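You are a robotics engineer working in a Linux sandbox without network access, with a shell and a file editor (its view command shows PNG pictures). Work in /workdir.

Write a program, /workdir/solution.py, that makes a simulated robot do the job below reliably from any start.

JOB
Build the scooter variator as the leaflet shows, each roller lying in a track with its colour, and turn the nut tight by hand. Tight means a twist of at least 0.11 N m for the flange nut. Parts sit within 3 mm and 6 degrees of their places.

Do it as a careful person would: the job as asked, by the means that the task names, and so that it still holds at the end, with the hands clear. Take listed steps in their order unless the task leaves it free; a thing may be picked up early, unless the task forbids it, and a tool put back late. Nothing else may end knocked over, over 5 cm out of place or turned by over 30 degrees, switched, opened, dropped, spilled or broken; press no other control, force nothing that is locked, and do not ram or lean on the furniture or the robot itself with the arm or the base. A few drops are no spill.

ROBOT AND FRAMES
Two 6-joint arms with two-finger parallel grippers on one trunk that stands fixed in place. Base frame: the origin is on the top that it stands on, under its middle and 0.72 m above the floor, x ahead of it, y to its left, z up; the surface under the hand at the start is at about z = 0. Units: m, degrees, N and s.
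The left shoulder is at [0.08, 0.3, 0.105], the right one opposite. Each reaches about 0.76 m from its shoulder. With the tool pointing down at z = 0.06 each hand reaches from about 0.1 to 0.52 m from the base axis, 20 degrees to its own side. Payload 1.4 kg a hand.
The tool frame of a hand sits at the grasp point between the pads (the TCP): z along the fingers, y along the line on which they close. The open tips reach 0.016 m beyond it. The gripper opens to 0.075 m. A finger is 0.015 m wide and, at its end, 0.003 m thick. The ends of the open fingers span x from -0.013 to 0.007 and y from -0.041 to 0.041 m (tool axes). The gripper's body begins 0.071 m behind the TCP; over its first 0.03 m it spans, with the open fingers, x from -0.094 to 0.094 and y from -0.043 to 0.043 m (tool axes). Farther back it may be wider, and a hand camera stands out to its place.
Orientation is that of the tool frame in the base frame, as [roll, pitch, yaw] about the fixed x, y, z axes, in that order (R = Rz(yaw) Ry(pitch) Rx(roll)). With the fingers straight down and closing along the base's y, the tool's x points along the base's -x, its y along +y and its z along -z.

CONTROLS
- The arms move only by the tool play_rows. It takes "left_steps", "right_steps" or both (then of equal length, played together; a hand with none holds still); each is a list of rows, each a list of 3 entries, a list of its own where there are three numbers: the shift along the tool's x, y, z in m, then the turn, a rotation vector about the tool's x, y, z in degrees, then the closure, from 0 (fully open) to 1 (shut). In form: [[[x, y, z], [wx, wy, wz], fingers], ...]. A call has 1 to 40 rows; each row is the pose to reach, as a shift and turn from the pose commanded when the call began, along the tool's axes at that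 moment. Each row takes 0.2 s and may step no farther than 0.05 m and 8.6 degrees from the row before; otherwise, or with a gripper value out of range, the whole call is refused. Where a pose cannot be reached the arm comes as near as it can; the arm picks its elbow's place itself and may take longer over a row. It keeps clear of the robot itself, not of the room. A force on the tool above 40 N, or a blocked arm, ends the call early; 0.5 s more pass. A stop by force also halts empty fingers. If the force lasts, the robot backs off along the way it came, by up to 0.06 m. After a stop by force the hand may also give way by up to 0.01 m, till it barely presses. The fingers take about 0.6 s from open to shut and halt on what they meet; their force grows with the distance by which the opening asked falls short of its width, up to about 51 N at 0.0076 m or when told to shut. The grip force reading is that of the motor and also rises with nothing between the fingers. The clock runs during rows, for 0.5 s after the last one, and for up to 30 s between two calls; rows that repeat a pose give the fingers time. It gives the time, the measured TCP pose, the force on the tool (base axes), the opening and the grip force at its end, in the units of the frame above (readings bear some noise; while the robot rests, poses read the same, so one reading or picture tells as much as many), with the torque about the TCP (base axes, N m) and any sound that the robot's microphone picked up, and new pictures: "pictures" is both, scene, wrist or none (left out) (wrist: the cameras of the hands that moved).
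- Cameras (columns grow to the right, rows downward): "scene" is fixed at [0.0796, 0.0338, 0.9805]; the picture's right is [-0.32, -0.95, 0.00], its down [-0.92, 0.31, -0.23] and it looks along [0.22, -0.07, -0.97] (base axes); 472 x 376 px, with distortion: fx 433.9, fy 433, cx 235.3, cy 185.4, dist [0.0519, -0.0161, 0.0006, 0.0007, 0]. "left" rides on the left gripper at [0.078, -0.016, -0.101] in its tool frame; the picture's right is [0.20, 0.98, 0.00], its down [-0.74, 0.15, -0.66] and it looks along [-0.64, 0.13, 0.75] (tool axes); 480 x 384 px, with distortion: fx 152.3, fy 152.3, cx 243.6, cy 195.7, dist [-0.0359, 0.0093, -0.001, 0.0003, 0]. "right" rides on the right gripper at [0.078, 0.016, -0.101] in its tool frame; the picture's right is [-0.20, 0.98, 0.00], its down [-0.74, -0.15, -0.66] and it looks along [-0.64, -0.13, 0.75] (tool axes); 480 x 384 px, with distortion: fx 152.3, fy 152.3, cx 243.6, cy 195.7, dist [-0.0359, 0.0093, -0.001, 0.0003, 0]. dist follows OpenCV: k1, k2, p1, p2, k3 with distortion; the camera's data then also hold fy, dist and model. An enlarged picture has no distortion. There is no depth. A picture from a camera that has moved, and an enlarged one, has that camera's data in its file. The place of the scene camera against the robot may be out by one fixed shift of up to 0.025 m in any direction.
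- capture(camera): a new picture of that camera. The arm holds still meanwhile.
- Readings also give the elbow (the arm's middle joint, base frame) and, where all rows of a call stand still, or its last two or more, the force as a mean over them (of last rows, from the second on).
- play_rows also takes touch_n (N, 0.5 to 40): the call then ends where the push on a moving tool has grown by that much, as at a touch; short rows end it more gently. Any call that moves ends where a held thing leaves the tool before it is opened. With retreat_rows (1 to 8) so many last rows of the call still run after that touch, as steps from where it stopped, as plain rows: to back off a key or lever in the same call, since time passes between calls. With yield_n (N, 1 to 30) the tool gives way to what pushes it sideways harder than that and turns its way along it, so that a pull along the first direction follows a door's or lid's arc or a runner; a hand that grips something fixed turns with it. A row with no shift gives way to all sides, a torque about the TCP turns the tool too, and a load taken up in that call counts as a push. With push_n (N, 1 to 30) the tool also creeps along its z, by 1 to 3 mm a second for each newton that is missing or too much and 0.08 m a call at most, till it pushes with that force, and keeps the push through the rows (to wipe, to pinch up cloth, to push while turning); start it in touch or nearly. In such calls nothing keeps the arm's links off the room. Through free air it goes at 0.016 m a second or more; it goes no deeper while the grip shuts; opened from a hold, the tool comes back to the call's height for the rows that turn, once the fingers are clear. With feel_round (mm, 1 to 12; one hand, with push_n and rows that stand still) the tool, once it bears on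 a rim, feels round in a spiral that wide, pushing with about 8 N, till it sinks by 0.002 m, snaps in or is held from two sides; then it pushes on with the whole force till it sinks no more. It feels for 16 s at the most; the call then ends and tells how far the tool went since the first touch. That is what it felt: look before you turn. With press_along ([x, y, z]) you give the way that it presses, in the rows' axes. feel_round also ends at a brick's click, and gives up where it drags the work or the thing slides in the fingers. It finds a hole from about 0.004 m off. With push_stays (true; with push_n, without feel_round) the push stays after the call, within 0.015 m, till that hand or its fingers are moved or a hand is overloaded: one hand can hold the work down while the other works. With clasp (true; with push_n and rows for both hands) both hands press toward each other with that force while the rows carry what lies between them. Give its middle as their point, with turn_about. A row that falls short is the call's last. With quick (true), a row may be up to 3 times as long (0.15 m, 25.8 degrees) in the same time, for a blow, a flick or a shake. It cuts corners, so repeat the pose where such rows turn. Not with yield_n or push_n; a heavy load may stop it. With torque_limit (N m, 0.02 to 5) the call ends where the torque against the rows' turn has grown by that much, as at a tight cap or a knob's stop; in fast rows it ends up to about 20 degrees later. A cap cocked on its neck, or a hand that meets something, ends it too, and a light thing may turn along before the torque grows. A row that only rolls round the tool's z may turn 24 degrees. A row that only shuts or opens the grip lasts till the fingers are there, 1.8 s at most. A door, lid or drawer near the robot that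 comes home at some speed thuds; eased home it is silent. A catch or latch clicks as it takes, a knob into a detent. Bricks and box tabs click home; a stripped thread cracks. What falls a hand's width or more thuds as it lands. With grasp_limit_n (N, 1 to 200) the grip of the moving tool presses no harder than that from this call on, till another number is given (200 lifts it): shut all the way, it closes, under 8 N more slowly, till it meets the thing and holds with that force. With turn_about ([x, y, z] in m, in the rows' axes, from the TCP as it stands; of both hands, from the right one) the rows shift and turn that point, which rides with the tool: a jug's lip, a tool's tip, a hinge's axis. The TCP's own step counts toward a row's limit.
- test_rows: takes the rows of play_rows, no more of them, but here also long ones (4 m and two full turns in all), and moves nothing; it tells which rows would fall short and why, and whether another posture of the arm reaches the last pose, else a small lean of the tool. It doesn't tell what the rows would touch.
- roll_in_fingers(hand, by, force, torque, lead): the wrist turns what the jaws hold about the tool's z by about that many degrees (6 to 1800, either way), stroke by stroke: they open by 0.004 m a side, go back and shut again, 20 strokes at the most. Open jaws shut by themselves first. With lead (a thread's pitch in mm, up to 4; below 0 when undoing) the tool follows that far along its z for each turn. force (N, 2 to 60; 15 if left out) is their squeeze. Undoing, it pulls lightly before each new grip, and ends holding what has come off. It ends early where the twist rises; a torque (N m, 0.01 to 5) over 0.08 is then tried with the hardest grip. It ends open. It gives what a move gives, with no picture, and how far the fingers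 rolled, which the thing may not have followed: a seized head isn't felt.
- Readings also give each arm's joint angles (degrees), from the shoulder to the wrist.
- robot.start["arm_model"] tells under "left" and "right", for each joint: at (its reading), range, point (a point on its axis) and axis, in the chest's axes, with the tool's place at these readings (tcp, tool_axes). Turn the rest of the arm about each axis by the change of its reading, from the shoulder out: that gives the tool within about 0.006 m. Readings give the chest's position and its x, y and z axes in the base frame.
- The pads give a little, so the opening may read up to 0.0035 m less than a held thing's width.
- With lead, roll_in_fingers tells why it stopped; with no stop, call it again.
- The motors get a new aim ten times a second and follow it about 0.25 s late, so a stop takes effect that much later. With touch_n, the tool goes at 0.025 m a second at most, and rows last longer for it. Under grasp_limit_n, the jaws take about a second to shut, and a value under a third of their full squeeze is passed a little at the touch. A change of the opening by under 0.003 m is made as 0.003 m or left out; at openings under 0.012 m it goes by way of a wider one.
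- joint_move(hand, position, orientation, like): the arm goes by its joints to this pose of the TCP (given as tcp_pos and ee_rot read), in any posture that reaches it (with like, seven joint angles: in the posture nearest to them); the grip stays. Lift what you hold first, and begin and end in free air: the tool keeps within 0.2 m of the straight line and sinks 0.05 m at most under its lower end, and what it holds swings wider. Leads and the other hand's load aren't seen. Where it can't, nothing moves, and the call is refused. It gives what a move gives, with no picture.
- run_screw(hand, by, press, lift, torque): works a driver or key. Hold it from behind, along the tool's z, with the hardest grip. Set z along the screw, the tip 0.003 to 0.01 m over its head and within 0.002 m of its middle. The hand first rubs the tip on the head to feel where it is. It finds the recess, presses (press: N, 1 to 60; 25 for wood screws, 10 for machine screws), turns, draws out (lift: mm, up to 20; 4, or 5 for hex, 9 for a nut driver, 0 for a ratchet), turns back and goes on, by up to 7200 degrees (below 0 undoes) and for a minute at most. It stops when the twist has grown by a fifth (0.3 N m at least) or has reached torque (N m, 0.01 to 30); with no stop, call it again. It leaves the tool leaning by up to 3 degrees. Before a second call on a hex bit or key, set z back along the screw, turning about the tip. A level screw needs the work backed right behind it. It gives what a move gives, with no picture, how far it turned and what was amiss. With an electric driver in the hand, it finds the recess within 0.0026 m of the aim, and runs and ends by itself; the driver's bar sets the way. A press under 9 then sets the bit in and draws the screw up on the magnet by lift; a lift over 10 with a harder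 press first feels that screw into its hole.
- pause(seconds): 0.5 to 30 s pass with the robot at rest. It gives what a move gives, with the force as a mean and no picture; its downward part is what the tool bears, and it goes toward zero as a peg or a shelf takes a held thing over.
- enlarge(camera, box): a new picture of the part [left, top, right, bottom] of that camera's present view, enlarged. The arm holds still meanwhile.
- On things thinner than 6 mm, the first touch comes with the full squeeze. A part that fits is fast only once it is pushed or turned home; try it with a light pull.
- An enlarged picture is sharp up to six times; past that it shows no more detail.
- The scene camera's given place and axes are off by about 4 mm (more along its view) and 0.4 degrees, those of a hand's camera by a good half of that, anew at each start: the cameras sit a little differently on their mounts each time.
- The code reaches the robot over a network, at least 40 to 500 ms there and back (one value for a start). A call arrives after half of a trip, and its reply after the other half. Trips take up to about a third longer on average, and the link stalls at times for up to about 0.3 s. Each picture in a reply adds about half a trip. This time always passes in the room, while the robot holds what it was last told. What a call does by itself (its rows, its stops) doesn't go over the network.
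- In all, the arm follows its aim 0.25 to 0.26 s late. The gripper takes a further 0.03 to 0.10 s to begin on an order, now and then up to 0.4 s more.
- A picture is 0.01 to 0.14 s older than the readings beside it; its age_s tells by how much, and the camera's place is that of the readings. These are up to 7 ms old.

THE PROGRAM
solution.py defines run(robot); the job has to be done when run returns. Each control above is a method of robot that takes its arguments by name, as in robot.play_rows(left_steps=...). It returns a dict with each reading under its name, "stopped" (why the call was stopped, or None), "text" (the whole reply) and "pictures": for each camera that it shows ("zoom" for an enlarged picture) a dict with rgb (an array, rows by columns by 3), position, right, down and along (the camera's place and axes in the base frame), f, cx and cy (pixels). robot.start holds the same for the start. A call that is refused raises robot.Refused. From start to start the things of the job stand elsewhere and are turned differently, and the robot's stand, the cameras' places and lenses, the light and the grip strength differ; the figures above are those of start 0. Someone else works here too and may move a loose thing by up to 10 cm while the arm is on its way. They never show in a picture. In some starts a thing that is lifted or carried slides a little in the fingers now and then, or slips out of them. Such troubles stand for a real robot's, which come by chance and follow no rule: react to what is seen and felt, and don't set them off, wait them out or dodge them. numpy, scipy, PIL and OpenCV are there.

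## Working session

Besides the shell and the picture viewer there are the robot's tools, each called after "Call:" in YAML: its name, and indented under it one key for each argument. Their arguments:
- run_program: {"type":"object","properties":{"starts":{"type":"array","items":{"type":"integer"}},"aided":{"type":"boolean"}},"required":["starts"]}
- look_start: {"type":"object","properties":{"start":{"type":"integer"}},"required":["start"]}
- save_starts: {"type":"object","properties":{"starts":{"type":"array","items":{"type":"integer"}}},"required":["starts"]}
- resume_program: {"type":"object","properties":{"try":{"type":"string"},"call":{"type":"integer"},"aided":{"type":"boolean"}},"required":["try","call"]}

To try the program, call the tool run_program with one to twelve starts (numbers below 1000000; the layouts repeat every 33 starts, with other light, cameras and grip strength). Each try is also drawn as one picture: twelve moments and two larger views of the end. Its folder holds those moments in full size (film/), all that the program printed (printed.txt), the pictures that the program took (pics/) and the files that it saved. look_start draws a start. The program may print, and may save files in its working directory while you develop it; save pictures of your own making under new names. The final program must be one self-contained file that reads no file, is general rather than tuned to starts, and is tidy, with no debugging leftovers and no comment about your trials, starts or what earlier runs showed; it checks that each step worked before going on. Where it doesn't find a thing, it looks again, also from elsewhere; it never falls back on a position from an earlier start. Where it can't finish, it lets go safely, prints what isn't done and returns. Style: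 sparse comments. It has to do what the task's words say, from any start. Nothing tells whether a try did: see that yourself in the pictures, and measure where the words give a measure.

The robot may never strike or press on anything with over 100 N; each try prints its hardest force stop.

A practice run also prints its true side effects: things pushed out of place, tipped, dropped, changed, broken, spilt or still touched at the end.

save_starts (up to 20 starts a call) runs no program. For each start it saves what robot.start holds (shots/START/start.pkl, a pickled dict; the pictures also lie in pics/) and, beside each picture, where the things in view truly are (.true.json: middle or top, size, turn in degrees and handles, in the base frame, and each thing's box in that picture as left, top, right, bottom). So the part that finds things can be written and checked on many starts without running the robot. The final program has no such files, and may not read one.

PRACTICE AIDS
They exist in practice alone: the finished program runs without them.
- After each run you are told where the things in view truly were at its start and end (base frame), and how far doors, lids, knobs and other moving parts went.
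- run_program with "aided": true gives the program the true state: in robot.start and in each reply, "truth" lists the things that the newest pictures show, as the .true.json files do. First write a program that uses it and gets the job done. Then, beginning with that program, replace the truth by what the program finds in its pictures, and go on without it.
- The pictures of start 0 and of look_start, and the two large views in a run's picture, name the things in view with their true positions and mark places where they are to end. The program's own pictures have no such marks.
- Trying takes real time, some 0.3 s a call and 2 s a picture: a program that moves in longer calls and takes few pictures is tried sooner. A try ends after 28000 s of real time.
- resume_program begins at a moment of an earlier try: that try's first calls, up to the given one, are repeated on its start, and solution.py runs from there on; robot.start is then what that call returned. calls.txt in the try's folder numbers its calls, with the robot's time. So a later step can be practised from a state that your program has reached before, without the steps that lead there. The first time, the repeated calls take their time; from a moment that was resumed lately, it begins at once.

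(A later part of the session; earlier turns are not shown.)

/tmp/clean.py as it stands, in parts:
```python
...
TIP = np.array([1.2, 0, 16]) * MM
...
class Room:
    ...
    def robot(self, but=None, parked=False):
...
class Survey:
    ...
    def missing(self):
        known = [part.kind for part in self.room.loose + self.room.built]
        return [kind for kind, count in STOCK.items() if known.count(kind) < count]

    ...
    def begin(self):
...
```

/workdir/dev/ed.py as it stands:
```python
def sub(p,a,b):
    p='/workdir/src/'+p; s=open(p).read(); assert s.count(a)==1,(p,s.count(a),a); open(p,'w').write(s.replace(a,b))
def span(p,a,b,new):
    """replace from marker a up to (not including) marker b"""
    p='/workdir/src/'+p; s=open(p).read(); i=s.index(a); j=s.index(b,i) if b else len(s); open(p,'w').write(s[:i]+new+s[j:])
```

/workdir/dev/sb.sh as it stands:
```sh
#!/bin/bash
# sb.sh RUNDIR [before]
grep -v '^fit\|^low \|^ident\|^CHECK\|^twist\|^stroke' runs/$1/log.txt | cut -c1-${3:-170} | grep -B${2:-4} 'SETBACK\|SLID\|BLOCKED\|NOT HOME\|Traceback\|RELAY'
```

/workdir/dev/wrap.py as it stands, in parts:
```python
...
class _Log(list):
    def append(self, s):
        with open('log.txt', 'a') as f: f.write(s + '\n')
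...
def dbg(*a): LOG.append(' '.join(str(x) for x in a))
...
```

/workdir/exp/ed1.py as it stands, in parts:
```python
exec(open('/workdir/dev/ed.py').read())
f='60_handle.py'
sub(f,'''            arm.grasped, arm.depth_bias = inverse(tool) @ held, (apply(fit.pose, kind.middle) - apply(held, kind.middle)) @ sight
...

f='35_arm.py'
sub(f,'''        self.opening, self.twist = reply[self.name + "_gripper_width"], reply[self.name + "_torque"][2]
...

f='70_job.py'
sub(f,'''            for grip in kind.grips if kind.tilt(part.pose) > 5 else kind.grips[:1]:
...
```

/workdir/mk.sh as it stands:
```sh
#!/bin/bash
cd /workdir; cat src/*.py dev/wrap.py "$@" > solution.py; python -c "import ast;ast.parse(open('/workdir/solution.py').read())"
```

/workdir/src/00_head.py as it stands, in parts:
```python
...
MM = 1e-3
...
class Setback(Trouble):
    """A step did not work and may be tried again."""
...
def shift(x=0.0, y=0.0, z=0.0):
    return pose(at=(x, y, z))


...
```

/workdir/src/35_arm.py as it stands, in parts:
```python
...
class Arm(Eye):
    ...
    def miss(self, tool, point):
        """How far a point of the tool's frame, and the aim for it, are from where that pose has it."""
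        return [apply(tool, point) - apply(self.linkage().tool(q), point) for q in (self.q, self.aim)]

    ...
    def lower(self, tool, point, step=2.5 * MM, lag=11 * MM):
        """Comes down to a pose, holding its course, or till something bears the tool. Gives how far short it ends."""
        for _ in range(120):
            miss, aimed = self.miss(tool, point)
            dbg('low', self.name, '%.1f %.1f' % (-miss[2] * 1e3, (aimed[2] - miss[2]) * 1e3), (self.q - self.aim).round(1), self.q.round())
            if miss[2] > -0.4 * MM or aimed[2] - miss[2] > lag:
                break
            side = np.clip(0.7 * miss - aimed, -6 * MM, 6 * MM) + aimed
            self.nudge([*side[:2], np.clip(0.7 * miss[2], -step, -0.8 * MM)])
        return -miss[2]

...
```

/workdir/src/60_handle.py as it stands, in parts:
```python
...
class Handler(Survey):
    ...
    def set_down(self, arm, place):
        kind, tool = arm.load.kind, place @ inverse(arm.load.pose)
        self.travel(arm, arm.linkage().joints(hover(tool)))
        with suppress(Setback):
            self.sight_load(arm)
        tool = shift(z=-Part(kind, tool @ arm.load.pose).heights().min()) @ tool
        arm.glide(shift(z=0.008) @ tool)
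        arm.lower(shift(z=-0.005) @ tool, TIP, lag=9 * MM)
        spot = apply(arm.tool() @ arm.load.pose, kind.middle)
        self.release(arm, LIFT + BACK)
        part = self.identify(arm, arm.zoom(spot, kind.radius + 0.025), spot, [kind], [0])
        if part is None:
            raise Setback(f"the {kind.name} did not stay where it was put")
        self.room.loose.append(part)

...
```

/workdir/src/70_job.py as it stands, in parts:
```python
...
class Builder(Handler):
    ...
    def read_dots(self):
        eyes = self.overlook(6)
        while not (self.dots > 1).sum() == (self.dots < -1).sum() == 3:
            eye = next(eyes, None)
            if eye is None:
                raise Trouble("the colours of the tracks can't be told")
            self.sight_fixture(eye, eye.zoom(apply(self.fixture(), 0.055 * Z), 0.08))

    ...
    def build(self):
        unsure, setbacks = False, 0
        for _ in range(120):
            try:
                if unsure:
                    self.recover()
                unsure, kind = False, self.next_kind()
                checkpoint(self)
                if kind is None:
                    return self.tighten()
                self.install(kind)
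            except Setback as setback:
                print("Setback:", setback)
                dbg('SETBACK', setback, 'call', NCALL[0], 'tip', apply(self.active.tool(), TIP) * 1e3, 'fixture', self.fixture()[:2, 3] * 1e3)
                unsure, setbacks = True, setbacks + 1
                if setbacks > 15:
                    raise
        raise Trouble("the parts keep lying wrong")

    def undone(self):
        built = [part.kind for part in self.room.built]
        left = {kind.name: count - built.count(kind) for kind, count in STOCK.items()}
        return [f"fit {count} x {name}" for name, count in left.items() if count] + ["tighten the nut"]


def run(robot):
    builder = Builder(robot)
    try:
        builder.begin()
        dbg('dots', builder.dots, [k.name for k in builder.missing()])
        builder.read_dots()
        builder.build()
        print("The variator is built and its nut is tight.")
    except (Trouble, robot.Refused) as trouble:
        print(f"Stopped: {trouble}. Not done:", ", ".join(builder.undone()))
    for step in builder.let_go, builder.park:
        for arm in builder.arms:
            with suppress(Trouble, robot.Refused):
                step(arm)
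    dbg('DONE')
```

```bash
cd /workdir && grep -v '^fit\|^ident\|^twist\|^stroke' runs/034_start271/log.txt | cut -c1-150 | awk '/^plan red/{n++} n==2' | grep -v '^table\|^   mov\|^load' | head -42
```

```text
plan red roller 1.7 right lean 0.0 tilt 0.0
low right 16.7 1.2 [-0.1 -0.4  0.4 -0.2  0.  -0.2] [  83.   37.  -19.   71.   -3. -100.]
low right 15.1 3.6 [-0.1 -0.5  0.  -0.1  0.1 -0.3] [  83.   38.  -19.   70.   -3. -100.]
low right 9.3 1.8 [-0.1 -0.4  0.2 -0.2  0.  -0.3] [  83.   38.  -17.   69.   -3. -100.]
low right 6.9 3.4 [-0.  -0.5  0.  -0.1  0.1 -0.2] [  83.   38.  -17.   69.   -3. -100.]
low right 3.1 3.6 [-0.1 -0.3 -0.2  0.2  0.  -0.1] [  83.   38.  -16.   68.   -3. -100.]
low right -0.1 2.6 [-0.1 -0.4  0.   0.   0.  -0.1] [  83.   38.  -16.   67.   -3. -100.]
pick red roller right short -0.1 [-0.17  0.64  0.12  0.29  0.07 -0.08]
CHECK calls 187 built 2 cpu 31
aim red roller [  0.91   0.76 -13.36] [-0.36 -0.   -0.24] [48. 24. -8. 73. -4. 78.]
aim red roller [-0.35 -0.46 -0.4 ] [-0.02 -0.   -0.21] [48. 25. -6. 71. -3. 78.]
low right 8.4 0.2 [ 0.1 -0.1  0.1  0.   0.  -0.1] [48. 25. -6. 71. -3. 78.]
low right 7.4 1.7 [ 0.1 -0.1 -0.3  0.3 -0.  -0.2] [48. 25. -6. 71. -3. 78.]
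low right 4.1 0.9 [ 0.   0.  -0.3  0.3  0.  -0.1] [48. 25. -5. 70. -3. 78.]
low right 2.5 1.8 [ 0.1  0.  -0.4  0.4  0.  -0.1] [48. 25. -5. 70. -3. 78.]
low right 1.4 2.5 [ 0.1 -0.  -0.5  0.6  0.  -0.1] [48. 25. -5. 69. -3. 78.]
low right 1.3 3.4 [ 0.1 -0.2 -0.5  0.6 -0.  -0.1] [48. 25. -5. 69. -3. 78.]
low right 1.3 4.3 [ 0.2 -0.2 -0.8  0.8 -0.  -0.1] [48. 25. -5. 69. -3. 78.]
low right 1.2 5.1 [ 0.1 -0.2 -0.9  1.  -0.  -0. ] [48. 25. -5. 69. -3. 78.]
low right 1.2 6.0 [ 0.1 -0.2 -1.1  1.2 -0.  -0. ] [48. 25. -5. 69. -3. 78.]
low right 1.0 6.6 [ 0.  -0.4 -0.9  1.1 -0.1 -0.1] [48. 25. -4. 69. -4. 78.]
low right 0.6 7.0 [ 0.2 -0.5 -0.9  1.   0.  -0.1] [48. 25. -4. 69. -3. 78.]
low right 0.7 7.9 [ 0.2 -0.6 -0.9  1.1 -0.  -0.1] [48. 25. -4. 69. -3. 78.]
low right 0.8 8.8 [ 0.1 -0.6 -1.1  1.3 -0.  -0. ] [48. 25. -4. 69. -3. 78.]
low right 0.7 9.5 [ 0.1 -0.7 -1.2  1.3 -0.  -0.1] [48. 25. -4. 68. -3. 78.]
low right 0.7 10.3 [ 0.2 -0.7 -1.3  1.5 -0.  -0.1] [48. 25. -4. 68. -3. 78.]
low right 0.5 10.9 [ 0.1 -0.9 -1.2  1.4 -0.1 -0.1] [48. 25. -4. 68. -4. 78.]
low right 0.5 11.7 [ 0.  -1.  -1.3  1.4  0.  -0.1] [48. 25. -3. 68. -3. 78.]
entered red roller 0.5 [-0.68  0.2  -4.05] [-0.16  1.28  7.7 ]
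lowered red roller 0.1 [ 0.11 -0.22 -3.64] [-0.48  0.14  9.2 ]
seated red roller 0.84 133 [ 0.11 -0.2   0.38 -0.48 -0.   -0.2 ] [-21.64  12.73  53.38] tilt 0.5
CHECK calls 217 built 3 cpu 35
```

```bash
cd /workdir && for r in 031_start15 031_start22 031_start26 032_start30 032_start35 032_start46 034_start271 034_start304; do echo "$r strokes: $(grep '^stroke 0' runs/$r/log.txt | awk '{printf "%.2f ", $3}') | twist: $(grep '^twist' runs/$r/log.txt | awk '{printf "%s:%.2f(%.1f) ", $2, $3, $5}') | nut z: $(grep '^seated nut' runs/$r/log.txt | sed 's/.*\] \[//; s/\].*//' | awk '{printf "%.1f ", $3}')"; done
```

```text
031_start15 strokes: 0.02 0.08 0.02 0.10 0.03 0.03 0.07 0.09 0.08 0.06 0.04 0.09 0.01 0.07 0.12 0.03 0.08 0.27 0.02  | twist: 2.0:0.15(1.4) 3.5:0.28(2.1) 5.0:0.29(2.5) 6.5:0.39(2.5)  | nut z: 86.6 87.2 89.3 87.2 87.0 86.6 86.6 85.8 85.4 85.0 84.4 84.0 83.7 83.3 82.9 82.6 82.5 81.9 80.8 80.8 80.4 80.7 
031_start22 strokes: 0.07 0.12 0.06 0.07 0.05 0.09 0.09 0.05 0.05 0.05 0.05 0.04 0.05 0.03 0.06 0.01 0.07 0.03  | twist: 2.0:0.13(1.5) 3.5:0.25(2.1) 5.0:0.29(2.3) 6.5:0.30(2.6) 8.0:0.31(2.3) 9.5:0.35(2.7) 11.0:0.35(2.9) 12.5:0.36(3.2)  | nut z: 88.5 88.5 87.4 88.1 87.4 87.5 86.8 86.5 86.2 85.8 85.5 85.0 84.1 84.2 83.2 83.4 83.1 82.6 81.5 82.1 81.7 
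031_start26 strokes: 0.04 0.04 0.06 0.01 0.09 0.06 0.02 0.03 0.07 0.06 0.05 0.08 0.03 0.02 0.08 0.07 0.08 -0.02  | twist: 2.0:0.15(1.3) 3.5:0.26(2.0) 5.0:0.31(2.2) 6.5:0.32(2.2) 8.0:0.34(2.8) 9.5:0.41(2.6)  | nut z: 88.3 88.3 88.8 88.2 87.8 87.4 87.0 86.6 86.1 85.7 85.3 84.9 84.5 84.1 83.6 83.3 82.9 82.5 82.2 81.8 81.3 
032_start30 strokes: 0.02 0.05 0.06 0.07 0.07 0.05 0.06 0.07 0.03 0.04 0.04 0.05 0.10 0.06 0.02 0.06 0.07 0.04  | twist: 2.0:0.16(1.3) 3.5:0.22(1.9) 5.0:0.30(2.2) 6.5:0.31(2.4) 8.0:0.31(2.6) 9.5:0.35(2.9) 11.0:0.43(3.1)  | nut z: 88.7 88.6 88.4 88.2 87.6 87.2 86.9 86.4 85.8 85.4 85.0 84.5 84.2 83.8 83.3 82.9 82.5 82.2 81.7 81.4 81.1 
032_start35 strokes: 0.09 0.04 0.04 0.06 0.08 0.05 0.07 0.07 0.06 0.03 0.02 0.06 0.03 0.07 0.07 0.02 0.08 0.01  | twist: 2.0:0.21(1.4) 3.5:0.26(2.1) 5.0:0.36(2.1)  | nut z: 88.8 88.8 89.0 88.1 87.7 87.2 86.9 86.5 86.1 85.5 85.2 84.8 84.3 83.9 83.5 83.1 82.8 82.5 82.1 81.6 81.4 
032_start46 strokes: 0.10 0.04 0.05 0.04 0.09 0.03 0.07 0.03 0.00 0.08 0.07 0.05 0.03 0.08 0.07 0.05 0.05 -0.01  | twist: 2.0:0.14(1.3) 3.5:0.22(1.8) 5.0:0.27(2.2) 6.5:0.28(2.4) 8.0:0.32(2.6) 9.5:0.39(2.8)  | nut z: 88.7 88.7 88.6 88.2 87.7 87.2 85.9 85.6 86.0 85.5 85.1 84.1 83.7 83.3 82.8 82.5 82.7 82.5 82.2 81.7 80.2 
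034_start271 strokes: 0.06 0.05 0.11 0.05 0.09 0.09 0.08 0.04 0.05 0.09 -0.02 0.05 0.06 0.08 0.07 0.07 0.10 0.02  | twist: 2.0:0.13(1.3) 3.5:0.22(1.8) 5.0:0.30(2.2) 6.5:0.33(2.3) 8.0:0.39(2.5)  | nut z: 88.6 88.6 88.5 88.1 87.7 87.3 87.0 86.5 86.1 85.8 85.2 84.9 84.4 84.0 83.6 83.2 82.9 82.5 82.2 81.7 81.4 
034_start304 strokes: 0.03 0.02 0.04 0.04 0.11 0.04 0.09 0.01 0.03 0.06 0.06 0.01 -0.02 0.12 0.10 0.07 0.02 0.01  | twist: 2.0:0.19(1.3) 3.5:0.29(2.0) 5.0:0.33(2.1) 6.5:0.38(2.3)  | nut z: 88.5 88.6 88.6 88.1 87.7 87.4 87.0 86.6 86.2 85.7 85.3 84.9 84.5 84.0 83.6 83.2 82.9 82.5 82.1 81.7 81.4 
```

```bash
cd /workdir && python - <<'EOF'
exec(open('dev/ed.py').read())
sub('35_arm.py', '''            dbg('low', self.name, '%.1f %.1f' % (-miss[2] * 1e3, (aimed[2] - miss[2]) * 1e3), (self.q - self.aim).round(1), self.q.round())
''', '')
sub('60_handle.py', '''        arm.lower(shift(z=-0.005) @ tool, TIP, lag=9 * MM)
''', '''        if arm.lower(shift(z=-0.005) @ tool, TIP, lag=9 * MM) > 9 * MM:
            raise Setback(f"the {kind.name} doesn't get down to the table")
''')
sub('70_job.py', 'setbacks > 15', 'setbacks > 25')
span('70_job.py', '''

def run(robot):''', None, '''
    def withdraw(self):
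        """Leaves the hands empty and clear of the work."""
        for step in self.let_go, self.let_go, self.let_go, self.park:
            for arm in self.arms:
                try:
                    step(arm)
                except (Trouble, arm.robot.Refused) as trouble:
                    print("Setback:", trouble)
                    self.room.failures.append(self.goal)


def run(robot):
    builder = Builder(robot)
    try:
        builder.begin()
        dbg('dots', builder.dots, [k.name for k in builder.missing()])
        builder.read_dots()
        builder.build()
        print("The variator is built and its nut is tight.")
    except (Trouble, robot.Refused) as trouble:
        print(f"Stopped: {trouble}. Not done:", ", ".join(builder.undone()))
    finally:
        builder.withdraw()
    dbg('DONE')
''')
EOF
tail -42 src/70_job.py; ./mk.sh
```

```text
                unsure, kind = False, self.next_kind()
                checkpoint(self)
                if kind is None:
                    return self.tighten()
                self.install(kind)
            except Setback as setback:
                print("Setback:", setback)
                dbg('SETBACK', setback, 'call', NCALL[0], 'tip', apply(self.active.tool(), TIP) * 1e3, 'fixture', self.fixture()[:2, 3] * 1e3)
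                unsure, setbacks = True, setbacks + 1
                if setbacks > 25:
                    raise
        raise Trouble("the parts keep lying wrong")

    def undone(self):
        built = [part.kind for part in self.room.built]
        left = {kind.name: count - built.count(kind) for kind, count in STOCK.items()}
        return [f"fit {count} x {name}" for name, count in left.items() if count] + ["tighten the nut"]

    def withdraw(self):
        """Leaves the hands empty and clear of the work."""
        for step in self.let_go, self.let_go, self.let_go, self.park:
            for arm in self.arms:
                try:
                    step(arm)
                except (Trouble, arm.robot.Refused) as trouble:
                    print("Setback:", trouble)
                    self.room.failures.append(self.goal)


def run(robot):
    builder = Builder(robot)
    try:
        builder.begin()
        dbg('dots', builder.dots, [k.name for k in builder.missing()])
        builder.read_dots()
        builder.build()
        print("The variator is built and its nut is tight.")
    except (Trouble, robot.Refused) as trouble:
        print(f"Stopped: {trouble}. Not done:", ", ".join(builder.undone()))
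    finally:
        builder.withdraw()
    dbg('DONE')
```

Call:
run_program:
  starts: [400,401,402,404,407,408,409,410]

```text
start 400: the program ran to its end; ended at 1104 s after 897 calls; force stops 0; side effects: none; picture: runs/035_start400/film.png
truly, at the start (base frame, m): long steel sleeve middle [0.093, 0.168, 0.019], turned -42.0 degrees; red roller middle [0.298, 0.309, 0.019], turned -177.0 degrees; red roller middle [0.301, 0.254, 0.019], turned -177.0 degrees; red roller middle [0.304, 0.199, 0.019], turned -177.0 degrees; green roller middle [0.389, 0.202, 0.019], turned -159.0 degrees; green roller middle [0.409, 0.151, 0.019], turned -159.0 degrees; green roller middle [0.429, 0.099, 0.019], turned -159.0 degrees; notched ramp plate middle [0.422, -0.292, 0.006], turned -43.0 degrees; white slide piece middle [0.342, -0.092, 0.009], turned -25.0 degrees; white slide piece middle [0.382, -0.068, 0.009], turned -24.0 degrees; white slide piece middle [0.2, 0.146, 0.009], turned -84.0 degrees; short black spacer middle [0.15, -0.114, 0.004], turned -132.0 degrees; flange nut middle [0.231, -0.328, 0.006], turned 34.0 degrees; grooved roller strip middle [0.301, 0.254, 0.006], turned -87.0 degrees; grooved roller strip middle [0.409, 0.15, 0.006], turned -69.0 degrees; leaflet middle [0.614, 0.068, 0.133], turned -92.0 degrees
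truly, at the end (base frame, m): long steel sleeve middle [0.295, 0.05, 0.043], turned 62.0 degrees; red roller middle [0.316, 0.062, 0.053], turned 30.0 degrees; red roller middle [0.274, 0.062, 0.053], turned 150.0 degrees; red roller middle [0.295, 0.025, 0.053], turned -89.0 degrees; green roller middle [0.295, 0.075, 0.053], turned -90.0 degrees; green roller middle [0.275, 0.038, 0.053], turned -149.0 degrees; green roller middle [0.316, 0.037, 0.053], turned -30.0 degrees; notched ramp plate middle [0.295, 0.05, 0.068], turned 149.0 degrees; white slide piece middle [0.316, 0.013, 0.067], turned -60.0 degrees; white slide piece middle [0.253, 0.05, 0.067], turned 180.0 degrees; white slide piece middle [0.316, 0.086, 0.067], turned 60.0 degrees; short black spacer middle [0.295, 0.05, 0.078], turned 106.0 degrees; flange nut middle [0.295, 0.05, 0.088], turned 88.0 degrees; grooved roller strip middle [0.301, 0.254, 0.006], turned -87.0 degrees
The variator is built and its nut is tight.

start 401: the program ran to its end; ended at 1125 s after 912 calls; force stops 0; side effects: none; picture: runs/035_start401/film.png
truly, at the start (base frame, m): long steel sleeve middle [0.217, -0.033, 0.019], turned 23.0 degrees; red roller middle [0.223, 0.358, 0.019], turned -147.0 degrees; red roller middle [0.253, 0.312, 0.019], turned -147.0 degrees; red roller middle [0.283, 0.266, 0.019], turned -147.0 degrees; green roller middle [0.385, 0.369, 0.019], turned 179.0 degrees; green roller middle [0.384, 0.314, 0.019], turned 179.0 degrees; green roller middle [0.382, 0.259, 0.019], turned 179.0 degrees; notched ramp plate middle [0.445, -0.114, 0.006], turned -115.0 degrees; white slide piece middle [0.264, 0.011, 0.009], turned -73.0 degrees; white slide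 piece middle [0.479, 0.166, 0.009], turned 20.0 degrees; white slide piece middle [0.239, -0.294, 0.009], turned -166.0 degrees; short black spacer middle [0.249, -0.163, 0.004], turned -42.0 degrees; flange nut middle [0.471, 0.017, 0.006], turned -130.0 degrees; grooved roller strip middle [0.383, 0.314, 0.006], turned -91.0 degrees; grooved roller strip middle [0.253, 0.312, 0.006], turned -57.0 degrees; leaflet middle [0.624, 0.1, 0.133], turned -90.0 degrees
truly, at the end (base frame, m): long steel sleeve middle [0.295, 0.1, 0.043], turned 35.0 degrees; red roller middle [0.295, 0.076, 0.053], turned -90.0 degrees; red roller middle [0.317, 0.112, 0.053], turned -150.0 degrees; red roller middle [0.274, 0.112, 0.053], turned 149.0 degrees; green roller middle [0.317, 0.088, 0.053], turned -30.0 degrees; green roller middle [0.295, 0.125, 0.053], turned -92.0 degrees; green roller middle [0.274, 0.088, 0.053], turned 30.0 degrees; notched ramp plate middle [0.295, 0.1, 0.068], turned -91.0 degrees; white slide piece middle [0.316, 0.136, 0.067], turned 59.0 degrees; white slide piece middle [0.316, 0.064, 0.067], turned -61.0 degrees; white slide piece middle [0.253, 0.1, 0.067], turned 180.0 degrees; short black spacer middle [0.295, 0.1, 0.078], turned 121.0 degrees; flange nut middle [0.295, 0.1, 0.088], turned -152.0 degrees; grooved roller strip middle [0.253, 0.312, 0.006], turned -57.0 degrees; grooved roller strip middle [0.383, 0.314, 0.006], turned -91.0 degrees
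The variator is built and its nut is tight.

start 402: the program ran to its end; ended at 1279 s after 840 calls; force stops 0; side effects: none; picture: runs/035_start402/film.png
truly, at the start (base frame, m): long steel sleeve middle [0.24, 0.126, 0.019], turned 51.0 degrees; red roller middle [0.188, 0.3, 0.019], turned -175.0 degrees; red roller middle [0.193, 0.246, 0.019], turned -175.0 degrees; red roller middle [0.198, 0.191, 0.019], turned -175.0 degrees; green roller middle [0.406, 0.259, 0.019], turned -173.0 degrees; green roller middle [0.413, 0.205, 0.019], turned -173.0 degrees; green roller middle [0.42, 0.15, 0.019], turned -173.0 degrees; notched ramp plate middle [0.352, -0.374, 0.006], turned 65.0 degrees; white slide piece middle [0.412, 0.032, 0.009], turned -88.0 degrees; white slide piece middle [0.298, -0.264, 0.009], turned 32.0 degrees; white slide piece middle [0.169, -0.104, 0.009], turned -40.0 degrees; short black spacer middle [0.185, 0.009, 0.004], turned 150.0 degrees; flange nut middle [0.222, -0.255, 0.006], turned -44.0 degrees; grooved roller strip middle [0.413, 0.205, 0.006], turned -83.0 degrees; grooved roller strip middle [0.193, 0.246, 0.006], turned -85.0 degrees; leaflet middle [0.576, 0.025, 0.133], turned -87.0 degrees
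truly, at the end (base frame, m): long steel sleeve middle [0.295, 0.0, 0.043], turned 170.0 degrees; red roller middle [0.273, 0.012, 0.053], turned 151.0 degrees; red roller middle [0.316, 0.012, 0.053], turned 30.0 degrees; green roller middle [0.274, -0.013, 0.053], turned -150.0 degrees; green roller middle [0.295, 0.024, 0.053], turned 90.0 degrees; green roller middle [0.317, -0.012, 0.053], turned 149.0 degrees; notched ramp plate middle [0.295, 0.0, 0.068], turned 30.0 degrees; white slide piece middle [0.316, 0.036, 0.067], turned 60.0 degrees; white slide piece middle [0.316, -0.036, 0.067], turned -61.0 degrees; white slide piece middle [0.253, 0.0, 0.067], turned 179.0 degrees; short black spacer middle [0.295, 0.0, 0.078], turned 149.0 degrees; flange nut middle [0.295, 0.0, 0.088], turned -90.0 degrees; grooved roller strip middle [0.193, 0.246, 0.006], turned -85.0 degrees; grooved roller strip middle [0.412, 0.205, 0.006], turned -82.0 degrees
The variator is built and its nut is tight.

start 404: the program ran to its end; ended at 1364 s after 958 calls; force stops 0; side effects: none; picture: runs/035_start404/film.png
truly, at the start (base frame, m): long steel sleeve middle [0.414, 0.096, 0.019], turned 171.0 degrees; red roller middle [0.223, 0.329, 0.019], turned 165.0 degrees; red roller middle [0.209, 0.275, 0.019], turned 165.0 degrees; red roller middle [0.195, 0.222, 0.019], turned 165.0 degrees; green roller middle [0.367, 0.334, 0.019], turned 168.0 degrees; green roller middle [0.355, 0.28, 0.019], turned 168.0 degrees; green roller middle [0.344, 0.226, 0.019], turned 168.0 degrees; notched ramp plate middle [0.256, -0.178, 0.006], turned -147.0 degrees; white slide piece middle [0.206, 0.028, 0.009], turned 121.0 degrees; white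 slide piece middle [0.115, 0.072, 0.009], turned -27.0 degrees; white slide piece middle [0.429, 0.136, 0.009], turned -146.0 degrees; short black spacer middle [0.161, -0.037, 0.004], turned 2.0 degrees; flange nut middle [0.277, -0.329, 0.006], turned 124.0 degrees; grooved roller strip middle [0.355, 0.28, 0.006], turned -102.0 degrees; grooved roller strip middle [0.208, 0.275, 0.006], turned -105.0 degrees; leaflet middle [0.602, 0.062, 0.133], turned -91.0 degrees
truly, at the end (base frame, m): long steel sleeve middle [0.295, 0.05, 0.043], turned -101.0 degrees; red roller middle [0.275, 0.062, 0.053], turned 150.0 degrees; red roller middle [0.295, 0.026, 0.053], turned -90.0 degrees; red roller middle [0.316, 0.062, 0.053], turned 30.0 degrees; green roller middle [0.315, 0.038, 0.053], turned -30.0 degrees; green roller middle [0.275, 0.038, 0.053], turned -150.0 degrees; green roller middle [0.295, 0.075, 0.053], turned -91.0 degrees; notched ramp plate middle [0.295, 0.05, 0.068], turned 29.0 degrees; white slide piece middle [0.316, 0.013, 0.067], turned -60.0 degrees; white slide piece middle [0.316, 0.086, 0.067], turned 60.0 degrees; white slide piece middle [0.253, 0.05, 0.067], turned 179.0 degrees; short black spacer middle [0.295, 0.05, 0.078], turned 16.0 degrees; flange nut middle [0.295, 0.05, 0.088], turned -31.0 degrees; grooved roller strip middle [0.208, 0.275, 0.006], turned -105.0 degrees; grooved roller strip middle [0.355, 0.28, 0.006], turned -102.0 degrees
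Setback: the sleeve slipped
Setback: the slide piece is not where it was
The variator is built and its nut is tight.

start 407: the program ran to its end; ended at 1139 s after 846 calls; force stops 0; side effects: none; picture: runs/035_start407/film.png
truly, at the start (base frame, m): long steel sleeve middle [0.207, -0.208, 0.019], turned -178.0 degrees; red roller middle [0.22, 0.103, 0.019], turned 160.0 degrees; red roller middle [0.2, 0.051, 0.019], turned 160.0 degrees; red roller middle [0.181, 0.0, 0.019], turned 160.0 degrees; green roller middle [0.399, 0.102, 0.019], turned -162.0 degrees; green roller middle [0.417, 0.049, 0.019], turned -162.0 degrees; green roller middle [0.434, -0.003, 0.019], turned -162.0 degrees; notched ramp plate middle [0.34, -0.39, 0.006], turned 82.0 degrees; white slide piece middle [0.201, -0.354, 0.009], turned 68.0 degrees; white slide piece middle [0.386, -0.291, 0.009], turned 31.0 degrees; white slide piece middle [0.145, -0.181, 0.009], turned 156.0 degrees; short black spacer middle [0.394, -0.227, 0.004], turned -124.0 degrees; grooved roller strip middle [0.416, 0.049, 0.006], turned -72.0 degrees; leaflet middle [0.618, -0.115, 0.133], turned -90.0 degrees; belt spray can middle [0.675, 0.4, 0.095], turned -65.0 degrees; grooved roller strip middle [0.2, 0.051, 0.006], turned -110.0 degrees
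truly, at the end (base frame, m): long steel sleeve middle [0.295, -0.1, 0.043], turned 91.0 degrees; red roller middle [0.316, -0.087, 0.053], turned 31.0 degrees; red roller middle [0.295, -0.125, 0.053], turned 90.0 degrees; red roller middle [0.273, -0.088, 0.053], turned -30.0 degrees; green roller middle [0.295, -0.075, 0.053], turned -90.0 degrees; green roller middle [0.316, -0.112, 0.053], turned -30.0 degrees; green roller middle [0.274, -0.112, 0.053], turned 30.0 degrees; notched ramp plate middle [0.295, -0.1, 0.068], turned -91.0 degrees; white slide piece middle [0.316, -0.064, 0.067], turned 60.0 degrees; white slide piece middle [0.316, -0.137, 0.067], turned -60.0 degrees; white slide piece middle [0.253, -0.1, 0.067], turned -180.0 degrees; short black spacer middle [0.295, -0.1, 0.078], turned -82.0 degrees; flange nut middle [0.295, -0.1, 0.088], turned 146.0 degrees
The variator is built and its nut is tight.

start 408: the program ran to its end; ended at 1196 s after 995 calls; force stops 1, the hardest at 40 N; side effects: none; picture: runs/035_start408/film.png
truly, at the start (base frame, m): long steel sleeve middle [0.41, 0.052, 0.019], turned 113.0 degrees; red roller middle [0.198, 0.151, 0.019], turned 157.0 degrees; red roller middle [0.176, 0.1, 0.019], turned 157.0 degrees; red roller middle [0.155, 0.05, 0.019], turned 157.0 degrees; green roller middle [0.415, 0.3, 0.019], turned -176.0 degrees; green roller middle [0.418, 0.245, 0.019], turned -176.0 degrees; green roller middle [0.422, 0.191, 0.019], turned -176.0 degrees; notched ramp plate middle [0.408, -0.154, 0.006], turned -75.0 degrees; white slide piece middle [0.258, -0.115, 0.009], turned -112.0 degrees; white slide piece middle [0.207, -0.196, 0.009], turned 104.0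 degrees; white slide piece middle [0.298, -0.371, 0.009], turned -10.0 degrees; flange nut middle [0.17, -0.025, 0.006], turned -140.0 degrees; grooved roller strip middle [0.418, 0.245, 0.006], turned -86.0 degrees; leaflet middle [0.596, 0.057, 0.133], turned -88.0 degrees; grooved roller strip middle [0.176, 0.1, 0.006], turned -113.0 degrees; belt spray can middle [0.675, 0.5, 0.095], turned -65.0 degrees
truly, at the end (base frame, m): long steel sleeve middle [0.295, 0.0, 0.043], turned 100.0 degrees; red roller middle [0.274, 0.012, 0.053], turned 151.0 degrees; red roller middle [0.316, 0.012, 0.053], turned 29.0 degrees; red roller middle [0.295, -0.025, 0.053], turned -90.0 degrees; green roller middle [0.275, -0.012, 0.053], turned -152.0 degrees; green roller middle [0.295, 0.025, 0.053], turned -90.0 degrees; green roller middle [0.316, -0.012, 0.053], turned -32.0 degrees; notched ramp plate middle [0.295, 0.0, 0.068], turned 150.0 degrees; white slide piece middle [0.316, 0.036, 0.067], turned 60.0 degrees; white slide piece middle [0.316, -0.036, 0.067], turned -61.0 degrees; white slide piece middle [0.252, 0.0, 0.067], turned 180.0 degrees; short black spacer middle [0.295, 0.0, 0.078], turned 175.0 degrees; flange nut middle [0.295, 0.0, 0.088], turned 89.0 degrees; grooved roller strip middle [0.418, 0.245, 0.006], turned -86.0 degrees; grooved roller strip middle [0.176, 0.1, 0.006], turned -113.0 degrees
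Setback: the right arm was stopped in row 1 (right hand): the force on the tool passed its limit at 40 N (the readings are from after the stop); the commanded pose is now the measured one
The variator is built and its nut is tight.

start 409: the program ran to its end; ended at 1362 s after 825 calls; force stops 0; side effects: none; picture: runs/035_start409/film.png
truly, at the start (base frame, m): long steel sleeve middle [0.265, -0.044, 0.019], turned 20.0 degrees; red roller middle [0.222, 0.337, 0.019], turned -170.0 degrees; red roller middle [0.231, 0.283, 0.019], turned -170.0 degrees; green roller middle [0.301, 0.346, 0.019], turned -172.0 degrees; green roller middle [0.309, 0.292, 0.019], turned -172.0 degrees; green roller middle [0.317, 0.237, 0.019], turned -172.0 degrees; notched ramp plate middle [0.398, -0.096, 0.006], turned 10.0 degrees; white slide piece middle [0.064, 0.041, 0.009], turned 175.0 degrees; white slide piece middle [0.405, 0.146, 0.009], turned 108.0 degrees; white slide piece middle [0.392, 0.08, 0.009], turned 175.0 degrees; short black spacer middle [0.379, -0.255, 0.004], turned 67.0 degrees; flange nut middle [0.161, -0.048, 0.006], turned 77.0 degrees; grooved roller strip middle [0.309, 0.292, 0.006], turned -82.0 degrees; grooved roller strip middle [0.222, 0.337, 0.006], turned -80.0 degrees; leaflet middle [0.573, 0.066, 0.133], turned -91.0 degrees; belt spray can middle [0.625, 0.6, 0.095], turned -65.0 degrees
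truly, at the end (base frame, m): long steel sleeve middle [0.245, 0.1, 0.043], turned -116.0 degrees; red roller middle [0.245, 0.075, 0.053], turned 90.0 degrees; red roller middle [0.266, 0.112, 0.053], turned 30.0 degrees; green roller middle [0.245, 0.124, 0.053], turned -90.0 degrees; green roller middle [0.224, 0.088, 0.053], turned -149.0 degrees; green roller middle [0.266, 0.088, 0.053], turned -30.0 degrees; notched ramp plate middle [0.245, 0.1, 0.068], turned -90.0 degrees; white slide piece middle [0.266, 0.063, 0.067], turned -59.0 degrees; white slide piece middle [0.266, 0.136, 0.067], turned 61.0 degrees; white slide piece middle [0.203, 0.1, 0.067], turned 179.0 degrees; short black spacer middle [0.245, 0.1, 0.078], turned -24.0 degrees; flange nut middle [0.245, 0.1, 0.088], turned -30.0 degrees; grooved roller strip middle [0.222, 0.337, 0.006], turned -80.0 degrees; grooved roller strip middle [0.309, 0.292, 0.006], turned -82.0 degrees
The variator is built and its nut is tight.

start 410: the program ran to its end; ended at 1096 s after 892 calls; force stops 0; side effects: none; picture: runs/035_start410/film.png
truly, at the start (base frame, m): long steel sleeve middle [0.172, -0.179, 0.019], turned -80.0 degrees; red roller middle [0.188, 0.482, 0.019], turned 179.0 degrees; red roller middle [0.187, 0.427, 0.019], turned 179.0 degrees; red roller middle [0.186, 0.372, 0.019], turned 179.0 degrees; green roller middle [0.428, 0.497, 0.019], turned 169.0 degrees; green roller middle [0.417, 0.443, 0.019], turned 169.0 degrees; green roller middle [0.406, 0.389, 0.019], turned 169.0 degrees; notched ramp plate middle [0.393, -0.138, 0.006], turned 107.0 degrees; white slide piece middle [0.36, 0.318, 0.009], turned 67.0 degrees; white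 slide piece middle [0.187, 0.097, 0.009], turned 152.0 degrees; white slide piece middle [0.377, 0.081, 0.009], turned -180.0 degrees; short black spacer middle [0.498, 0.2, 0.004], turned -96.0 degrees; flange nut middle [0.366, 0.027, 0.006], turned -169.0 degrees; grooved roller strip middle [0.187, 0.427, 0.006], turned -91.0 degrees; grooved roller strip middle [0.417, 0.443, 0.006], turned -101.0 degrees
truly, at the end (base frame, m): red roller middle [0.274, 0.212, 0.053], turned 150.0 degrees; red roller middle [0.295, 0.176, 0.053], turned 91.0 degrees; red roller middle [0.316, 0.212, 0.053], turned 29.0 degrees; green roller middle [0.315, 0.188, 0.053], turned -30.0 degrees; green roller middle [0.295, 0.224, 0.053], turned 90.0 degrees; green roller middle [0.273, 0.188, 0.053], turned -150.0 degrees; notched ramp plate middle [0.295, 0.2, 0.068], turned 150.0 degrees; white slide piece middle [0.316, 0.164, 0.067], turned -60.0 degrees; white slide piece middle [0.316, 0.236, 0.067], turned 59.0 degrees; white slide piece middle [0.252, 0.2, 0.067], turned -180.0 degrees; short black spacer middle [0.295, 0.2, 0.078], turned -142.0 degrees; flange nut middle [0.295, 0.2, 0.088], turned -30.0 degrees; grooved roller strip middle [0.187, 0.427, 0.006], turned -91.0 degrees; grooved roller strip middle [0.417, 0.443, 0.006], turned -101.0 degrees
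Setback: the sleeve can't reach its seat as it is held
The variator is built and its nut is tight.
```

```bash
cd /workdir && dev/sb.sh 035_start408 9 200; grep -v '^fit\|^ident\|^CHECK' runs/035_start408/log.txt | grep -A14 SETBACK | cut -c1-170 | tail -14; echo; dev/sb.sh 035_start410 8; echo; dev/sb.sh 035_start404 3;  grep -h '^seated red' runs/035_start402/log.txt runs/035_start409/log.txt | cut -c1-120
```

```text
pick slide piece right short -0.4 [ 0.27  0.15  0.42 -0.1  -0.08 -0.03]
load slide piece 0.93 94 raw [-1.21 -0.06  2.2   0.16 -0.84 -0.02] w 17.2
load slide piece 0.92 94 raw [-0.79 -0.11  1.43  0.07 -0.2  -0.08] w 17.2
load slide piece 0.86 88 raw [-0.85 -0.13  1.59 -0.26 -0.2  -0.  ] w 17.2
aim slide piece [-1.28 -0.02 -9.94] [-0.28 -0.14 -0.16] [38. 19. -3. 74. -3. 96.]
load slide piece 0.87 89 raw [-0.76 -0.1   1.48 -0.26  0.04  0.  ] w 17.2
aim slide piece [-0.57  0.35 -0.28] [-0.19  0.04 -0.07] [38. 19. -1. 72. -3. 96.]
entered slide piece -0.1 [ 0.37 -0.08 -6.36] [ 1.07  0.01 -4.56]
CALL 463 play_rows stopped in row 1 (right hand): the force on the tool passed its limit at 40 N (the readings are from after the stop); the commanded pose is now the measured one | clock: 491.7 left_
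SETBACK the right arm was stopped in row 1 (right hand): the force on the tool passed its limit at 40 N (the readings are from after the stop); the commanded pose is now the measured one call 464 tip 
load slide piece 0.78 76 raw [-1.88 -0.22 -6.42 -0.44  4.97  0.45] w 17.4
SLID slide piece [-1.25  0.01 -7.39 -0.05  4.93  0.05]
--
pick slide piece right short -0.4 [0.01 0.22 0.38 0.19 0.04 0.06]
load slide piece 0.81 87 raw [-1.29 -0.06  2.36 -0.46  3.31 -0.21] w 17.2
load slide piece 0.85 91 raw [-1.02 -0.17  1.18 -0.37  0.51 -0.23] w 17.2
load slide piece 0.81 87 raw [-0.82 -0.11  0.8  -0.34  0.68 -0.24] w 17.2
aim slide piece [ 0.31  0.52 -6.96] [-0.13  0.43 -0.22] [52. 23. -9. 74. -0. 50.]
load slide piece 0.81 87 raw [-0.84 -0.14  0.85 -0.34  0.68 -0.27] w 17.2
aim slide piece [-0.15 -0.33  0.3 ] [-0.13  0.4  -0.24] [52. 23. -8. 73. -0. 50.]
entered slide piece 0.3 [-0.32  0.32 -6.8 ] [-0.42  0.51 -6.93]
lowered slide piece 7.1 [ 0.57 -0.8  -4.07] [ 0.32 -0.5  18.07]
BLOCKED slide piece 0
load slide piece 0.8 86 raw [-0.86 -0.13  0.87 -0.27  0.7  -0.35] w 17.2
aim slide piece [ 1.32  0.19 -7.88] [-0.55  0.19 -0.12] [52. 22. -8. 74. -0. 50.]
load slide piece 0.85 91 raw [-0.88 -0.15  0.89 -0.3   0.73 -0.33] w 17.2
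aim slide piece [ 1.01 -0.41  0.77] [-0.43  0.28 -0.12] [52. 23. -7. 72. -0. 51.]
load slide piece 0.82 88 raw [-0.82 -0.15  0.81 -0.35  0.66 -0.23] w 17.2
aim slide piece [-0.14  0.43  0.44] [-0.15  0.32 -0.09] [52. 23. -7. 73. -0. 50.]
entered slide piece -0.6 [ 0.54 -0.18 -5.86] [ 0.02  1.13 -5.87]
lowered slide piece 6.5 [ 0.99 -1.13 -3.52] [ 0.72 -0.66 23.8 ]
BLOCKED slide piece 0
load slide piece 0.8 86 raw [-0.83 -0.13  0.83 -0.29  0.76 -0.37] w 17.2
aim slide piece [ 1.69 -0.44 -7.05] [-0.46  0.3   0.03] [52. 23. -8. 74. -0. 51.]
load slide piece 0.79 85 raw [-0.86 -0.16  0.87 -0.39  0.71 -0.26] w 17.2
aim slide piece [ 0.91 -0.5   0.45] [-0.39  0.31 -0.06] [52. 23. -7. 72. -0. 50.]
load slide piece 0.8 86 raw [-0.79 -0.14  0.77 -0.44  0.69 -0.32] w 17.2
aim slide piece [-0.05  0.37  1.01] [-0.21  0.46 -0.1 ] [52. 23. -7. 72. -0. 50.]
entered slide piece 0.2 [-0.29 -0.03 -6.7 ] [-1.38  1.58 -5.72]
lowered slide piece 6.5 [ 1.08 -1.91 -3.52] [ 0.68 -1.1  28.74]
BLOCKED slide piece 1.2
load slide piece 0.78 76 raw [-1.88 -0.22 -6.42 -0.44  4.97  0.45] w 17.4
SLID slide piece [-1.25  0.01 -7.39 -0.05  4.93  0.05]
plan slide piece 1.6 right lean 0.0 tilt 0.0
table slide piece 0.92/84 0.92/71
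   moved [ 0.28 -0.33 -0.   -0.   -0.    0.31] contrast 1.00 tilt 0.0 [ 319.15 -139.93    8.5 ]
table slide piece 0.91/83 0.91/70
   moved [ 0.98 -0.18 -0.   -0.   -0.   -0.15] contrast 1.00 tilt 0.0 [ 319.49 -140.86    8.5 ]
pick slide piece right short -0.4 [0.01 0.22 0.38 0.19 0.04 0.06]
load slide piece 0.81 87 raw [-1.29 -0.06  2.36 -0.46  3.31 -0.21] w 17.2
load slide piece 0.85 91 raw [-1.02 -0.17  1.18 -0.37  0.51 -0.23] w 17.2
load slide piece 0.81 87 raw [-0.82 -0.11  0.8  -0.34  0.68 -0.24] w 17.2
aim slide piece [ 0.31  0.52 -6.96] [-0.13  0.43 -0.22] [52. 23. -9. 74. -0. 50.]
load slide piece 0.81 87 raw [-0.84 -0.14  0.85 -0.34  0.68 -0.27] w 17.2
aim slide piece [-0.15 -0.33  0.3 ] [-0.13  0.4  -0.24] [52. 23. -8. 73. -0. 50.]

plan sleeve 2.3 left lean 10.0 tilt 0.0
table sleeve 0.90/103 0.90/87
   moved [-1.59 -2.09 -0.   -0.    0.   -0.01] contrast 0.67 tilt 0.0 [ 165.42 -181.38   19.6 ]
table sleeve 0.88/96 0.88/81
   moved [-0.64 -0.19 -0.   -0.   -0.   -0.01] contrast 0.73 tilt 0.0 [ 164.78 -181.57   19.6 ]
pick sleeve left short -2.2 [-0.11  0.97  2.18 -0.17 -0.35 -0.19]
load sleeve 0.92 142 raw [ 0.91  0.12 -2.51  0.02 -0.22  0.01] w 19.8
load sleeve 0.9 138 raw [ 0.59  0.   -1.01  0.14  0.09  0.02] w 19.8
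SETBACK the sleeve can't reach its seat as it is held call 106 tip [ 168.11 -179.75   64.69] fixture [286.5  201.51]

load sleeve 0.79 123 raw [-0.82  0.03  2.13 -0.85 -0.52 -0.  ] w 20.0
load sleeve 0.83 130 raw [-1.08 -0.02  1.95 -0.32  0.25 -0.  ] w 20.0
CALL 88 play_rows stopped in row 6 (left hand): the held thing left the tool; the commanded pose is now the measured one | clock: 138.5 left_tcp_pos: [0.3597, 0.067, 0.13
SETBACK the sleeve slipped call 89 tip [363.    72.08 119.62] fixture [302.4   55.99]
plan sleeve 10.9 left lean 30.0 tilt 90.0 RELAY [0.44 0.33] 20.0 40.0
--
seated slide piece 0.79 94 [-0.94  0.22  0.48  0.56  0.43  1.19] [20.39 35.76 58.18] tilt 0.7
plan slide piece 1.6 left lean 0.0 tilt 0.0
table slide piece
SETBACK the slide piece is not where it was call 528 tip [435.37 143.87  48.65] fixture [302.35  55.68]
--
aim slide piece [-0.03  0.57 -0.78] [0.07 0.28 0.09] [-55.   3.  16.  58. -17. -58.]
entered slide piece -0.2 [-0.62  0.73 -6.29] [ 0.52 -0.61 -3.67]
lowered slide piece 8.3 [-0.78  1.   -5.34] [-0.14  1.   16.33]
BLOCKED slide piece 0
--
aim slide piece [ 0.15 -0.23 -0.72] [0.33 0.09 0.43] [-55.   2.  17.  58. -17. -57.]
entered slide piece 0.0 [-0.63  0.13 -6.52] [ 0.56 -0.43 -3.67]
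lowered slide piece 8.0 [-1.23  0.31 -5.  ] [-0.75  0.12 21.34]
BLOCKED slide piece 0
--
aim slide piece [-0.31 -0.08  0.12] [-0.   -0.22 -0.08] [-55.   2.  17.  58. -18. -58.]
entered slide piece 0.1 [-0.87 -0.14 -6.59] [ 1.67  0.45 -2.25]
lowered slide piece 7.8 [-1.55  0.31 -4.79] [-0.94 -0.02 27.76]
BLOCKED slide piece 1.2
seated red roller 0.86 151 [-0.45 -0.4   0.23 -0.2  -0.    0.3 ] [21.46 11.92 53.23] tilt 0.2
seated red roller 0.79 139 [-0.29 -0.27  0.18 -0.16  0.    0.21] [-21.26  12.59  53.18] tilt 0.2
seated red roller 0.69 88 [-1.39  0.16  0.31  0.49 -0.   -0.53] [  0.16 -23.61  53.31] tilt 0.5
seated red roller 0.8 131 [-0.41  0.2   0.1  -0.41  0.    0.33] [-21.4   12.12  53.1 ] tilt 0.4
seated red roller 0.73 115 [-0.56 -0.07  0.15  1.47  0.   -0.14] [21.2  12.16 53.15] tilt 1.5
seated red roller 0.78 96 [-1.05 -0.16  0.19  3.03 -0.    1.76] [ -0.16 -23.95  53.19] tilt 3.0
```

```bash
cd /workdir && python - <<'EOF'
import glob,re
tot=0
for f in sorted(glob.glob('runs/02[5-9]_*/log.txt')+glob.glob('runs/03*_*/log.txt')):
    L=[l.strip() for l in open(f) if not l.startswith(('fit','ident'))]
    seq=[]
    for i,l in enumerate(L):
        if l.startswith('lowered slide'): tot+=1
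        if l.startswith('BLOCKED'): seq.append((l[8:], L[i-1].split('[')[0].split()[0][:3], L[i-1].split('[')[0].split()[-1]))
        elif seq and l.startswith(('seated','SETBACK')):
            print(f.split('/')[1], seq[0][0].rsplit(' ',1)[0], [(s[0].split()[-1],s[1],s[2]) for s in seq], '->', l[:110]); seq=[]
print(tot)
EOF
```

```text
028_start19 green roller [('0', 'ent', '2.6'), ('0', 'ent', '2.1'), ('1.2', 'ent', '3.6')] -> seated green roller 0.77 135 [ 0.29 -0.23  0.37 -0.17 -0.    0.5 ] [ 0.23 25.29 53.37] tilt 0.2
028_start23 red roller [('0', 'ent', '2.6')] -> seated red roller 0.75 122 [-0.73 -0.16  0.    0.16 -0.    1.  ] [21.1 12.  53. ] tilt 0.2
031_start28 slide piece [('0', 'low', '8.0')] -> seated slide piece 0.81 114 [-0.42  0.15 -1.21  0.01 -3.06 -0.36] [-41.68  -0.15  56.49] tilt 3.1
035_start404 slide piece [('0', 'low', '8.3'), ('0', 'low', '8.0'), ('1.2', 'low', '7.8')] -> seated slide piece 0.8 110 [-1.48 -0.1  -0.6   0.46  1.18 -0.69] [-40.62   0.1   57.1 ] tilt 1.3
035_start408 slide piece [('0', 'low', '7.1'), ('0', 'low', '6.5'), ('1.2', 'low', '6.5')] -> seated slide piece 0.83 115 [ 0.34  0.13 -1.04 -0.57  1.   -0.23] [-42.44  -0.13  56.66] tilt 1.1
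105
```

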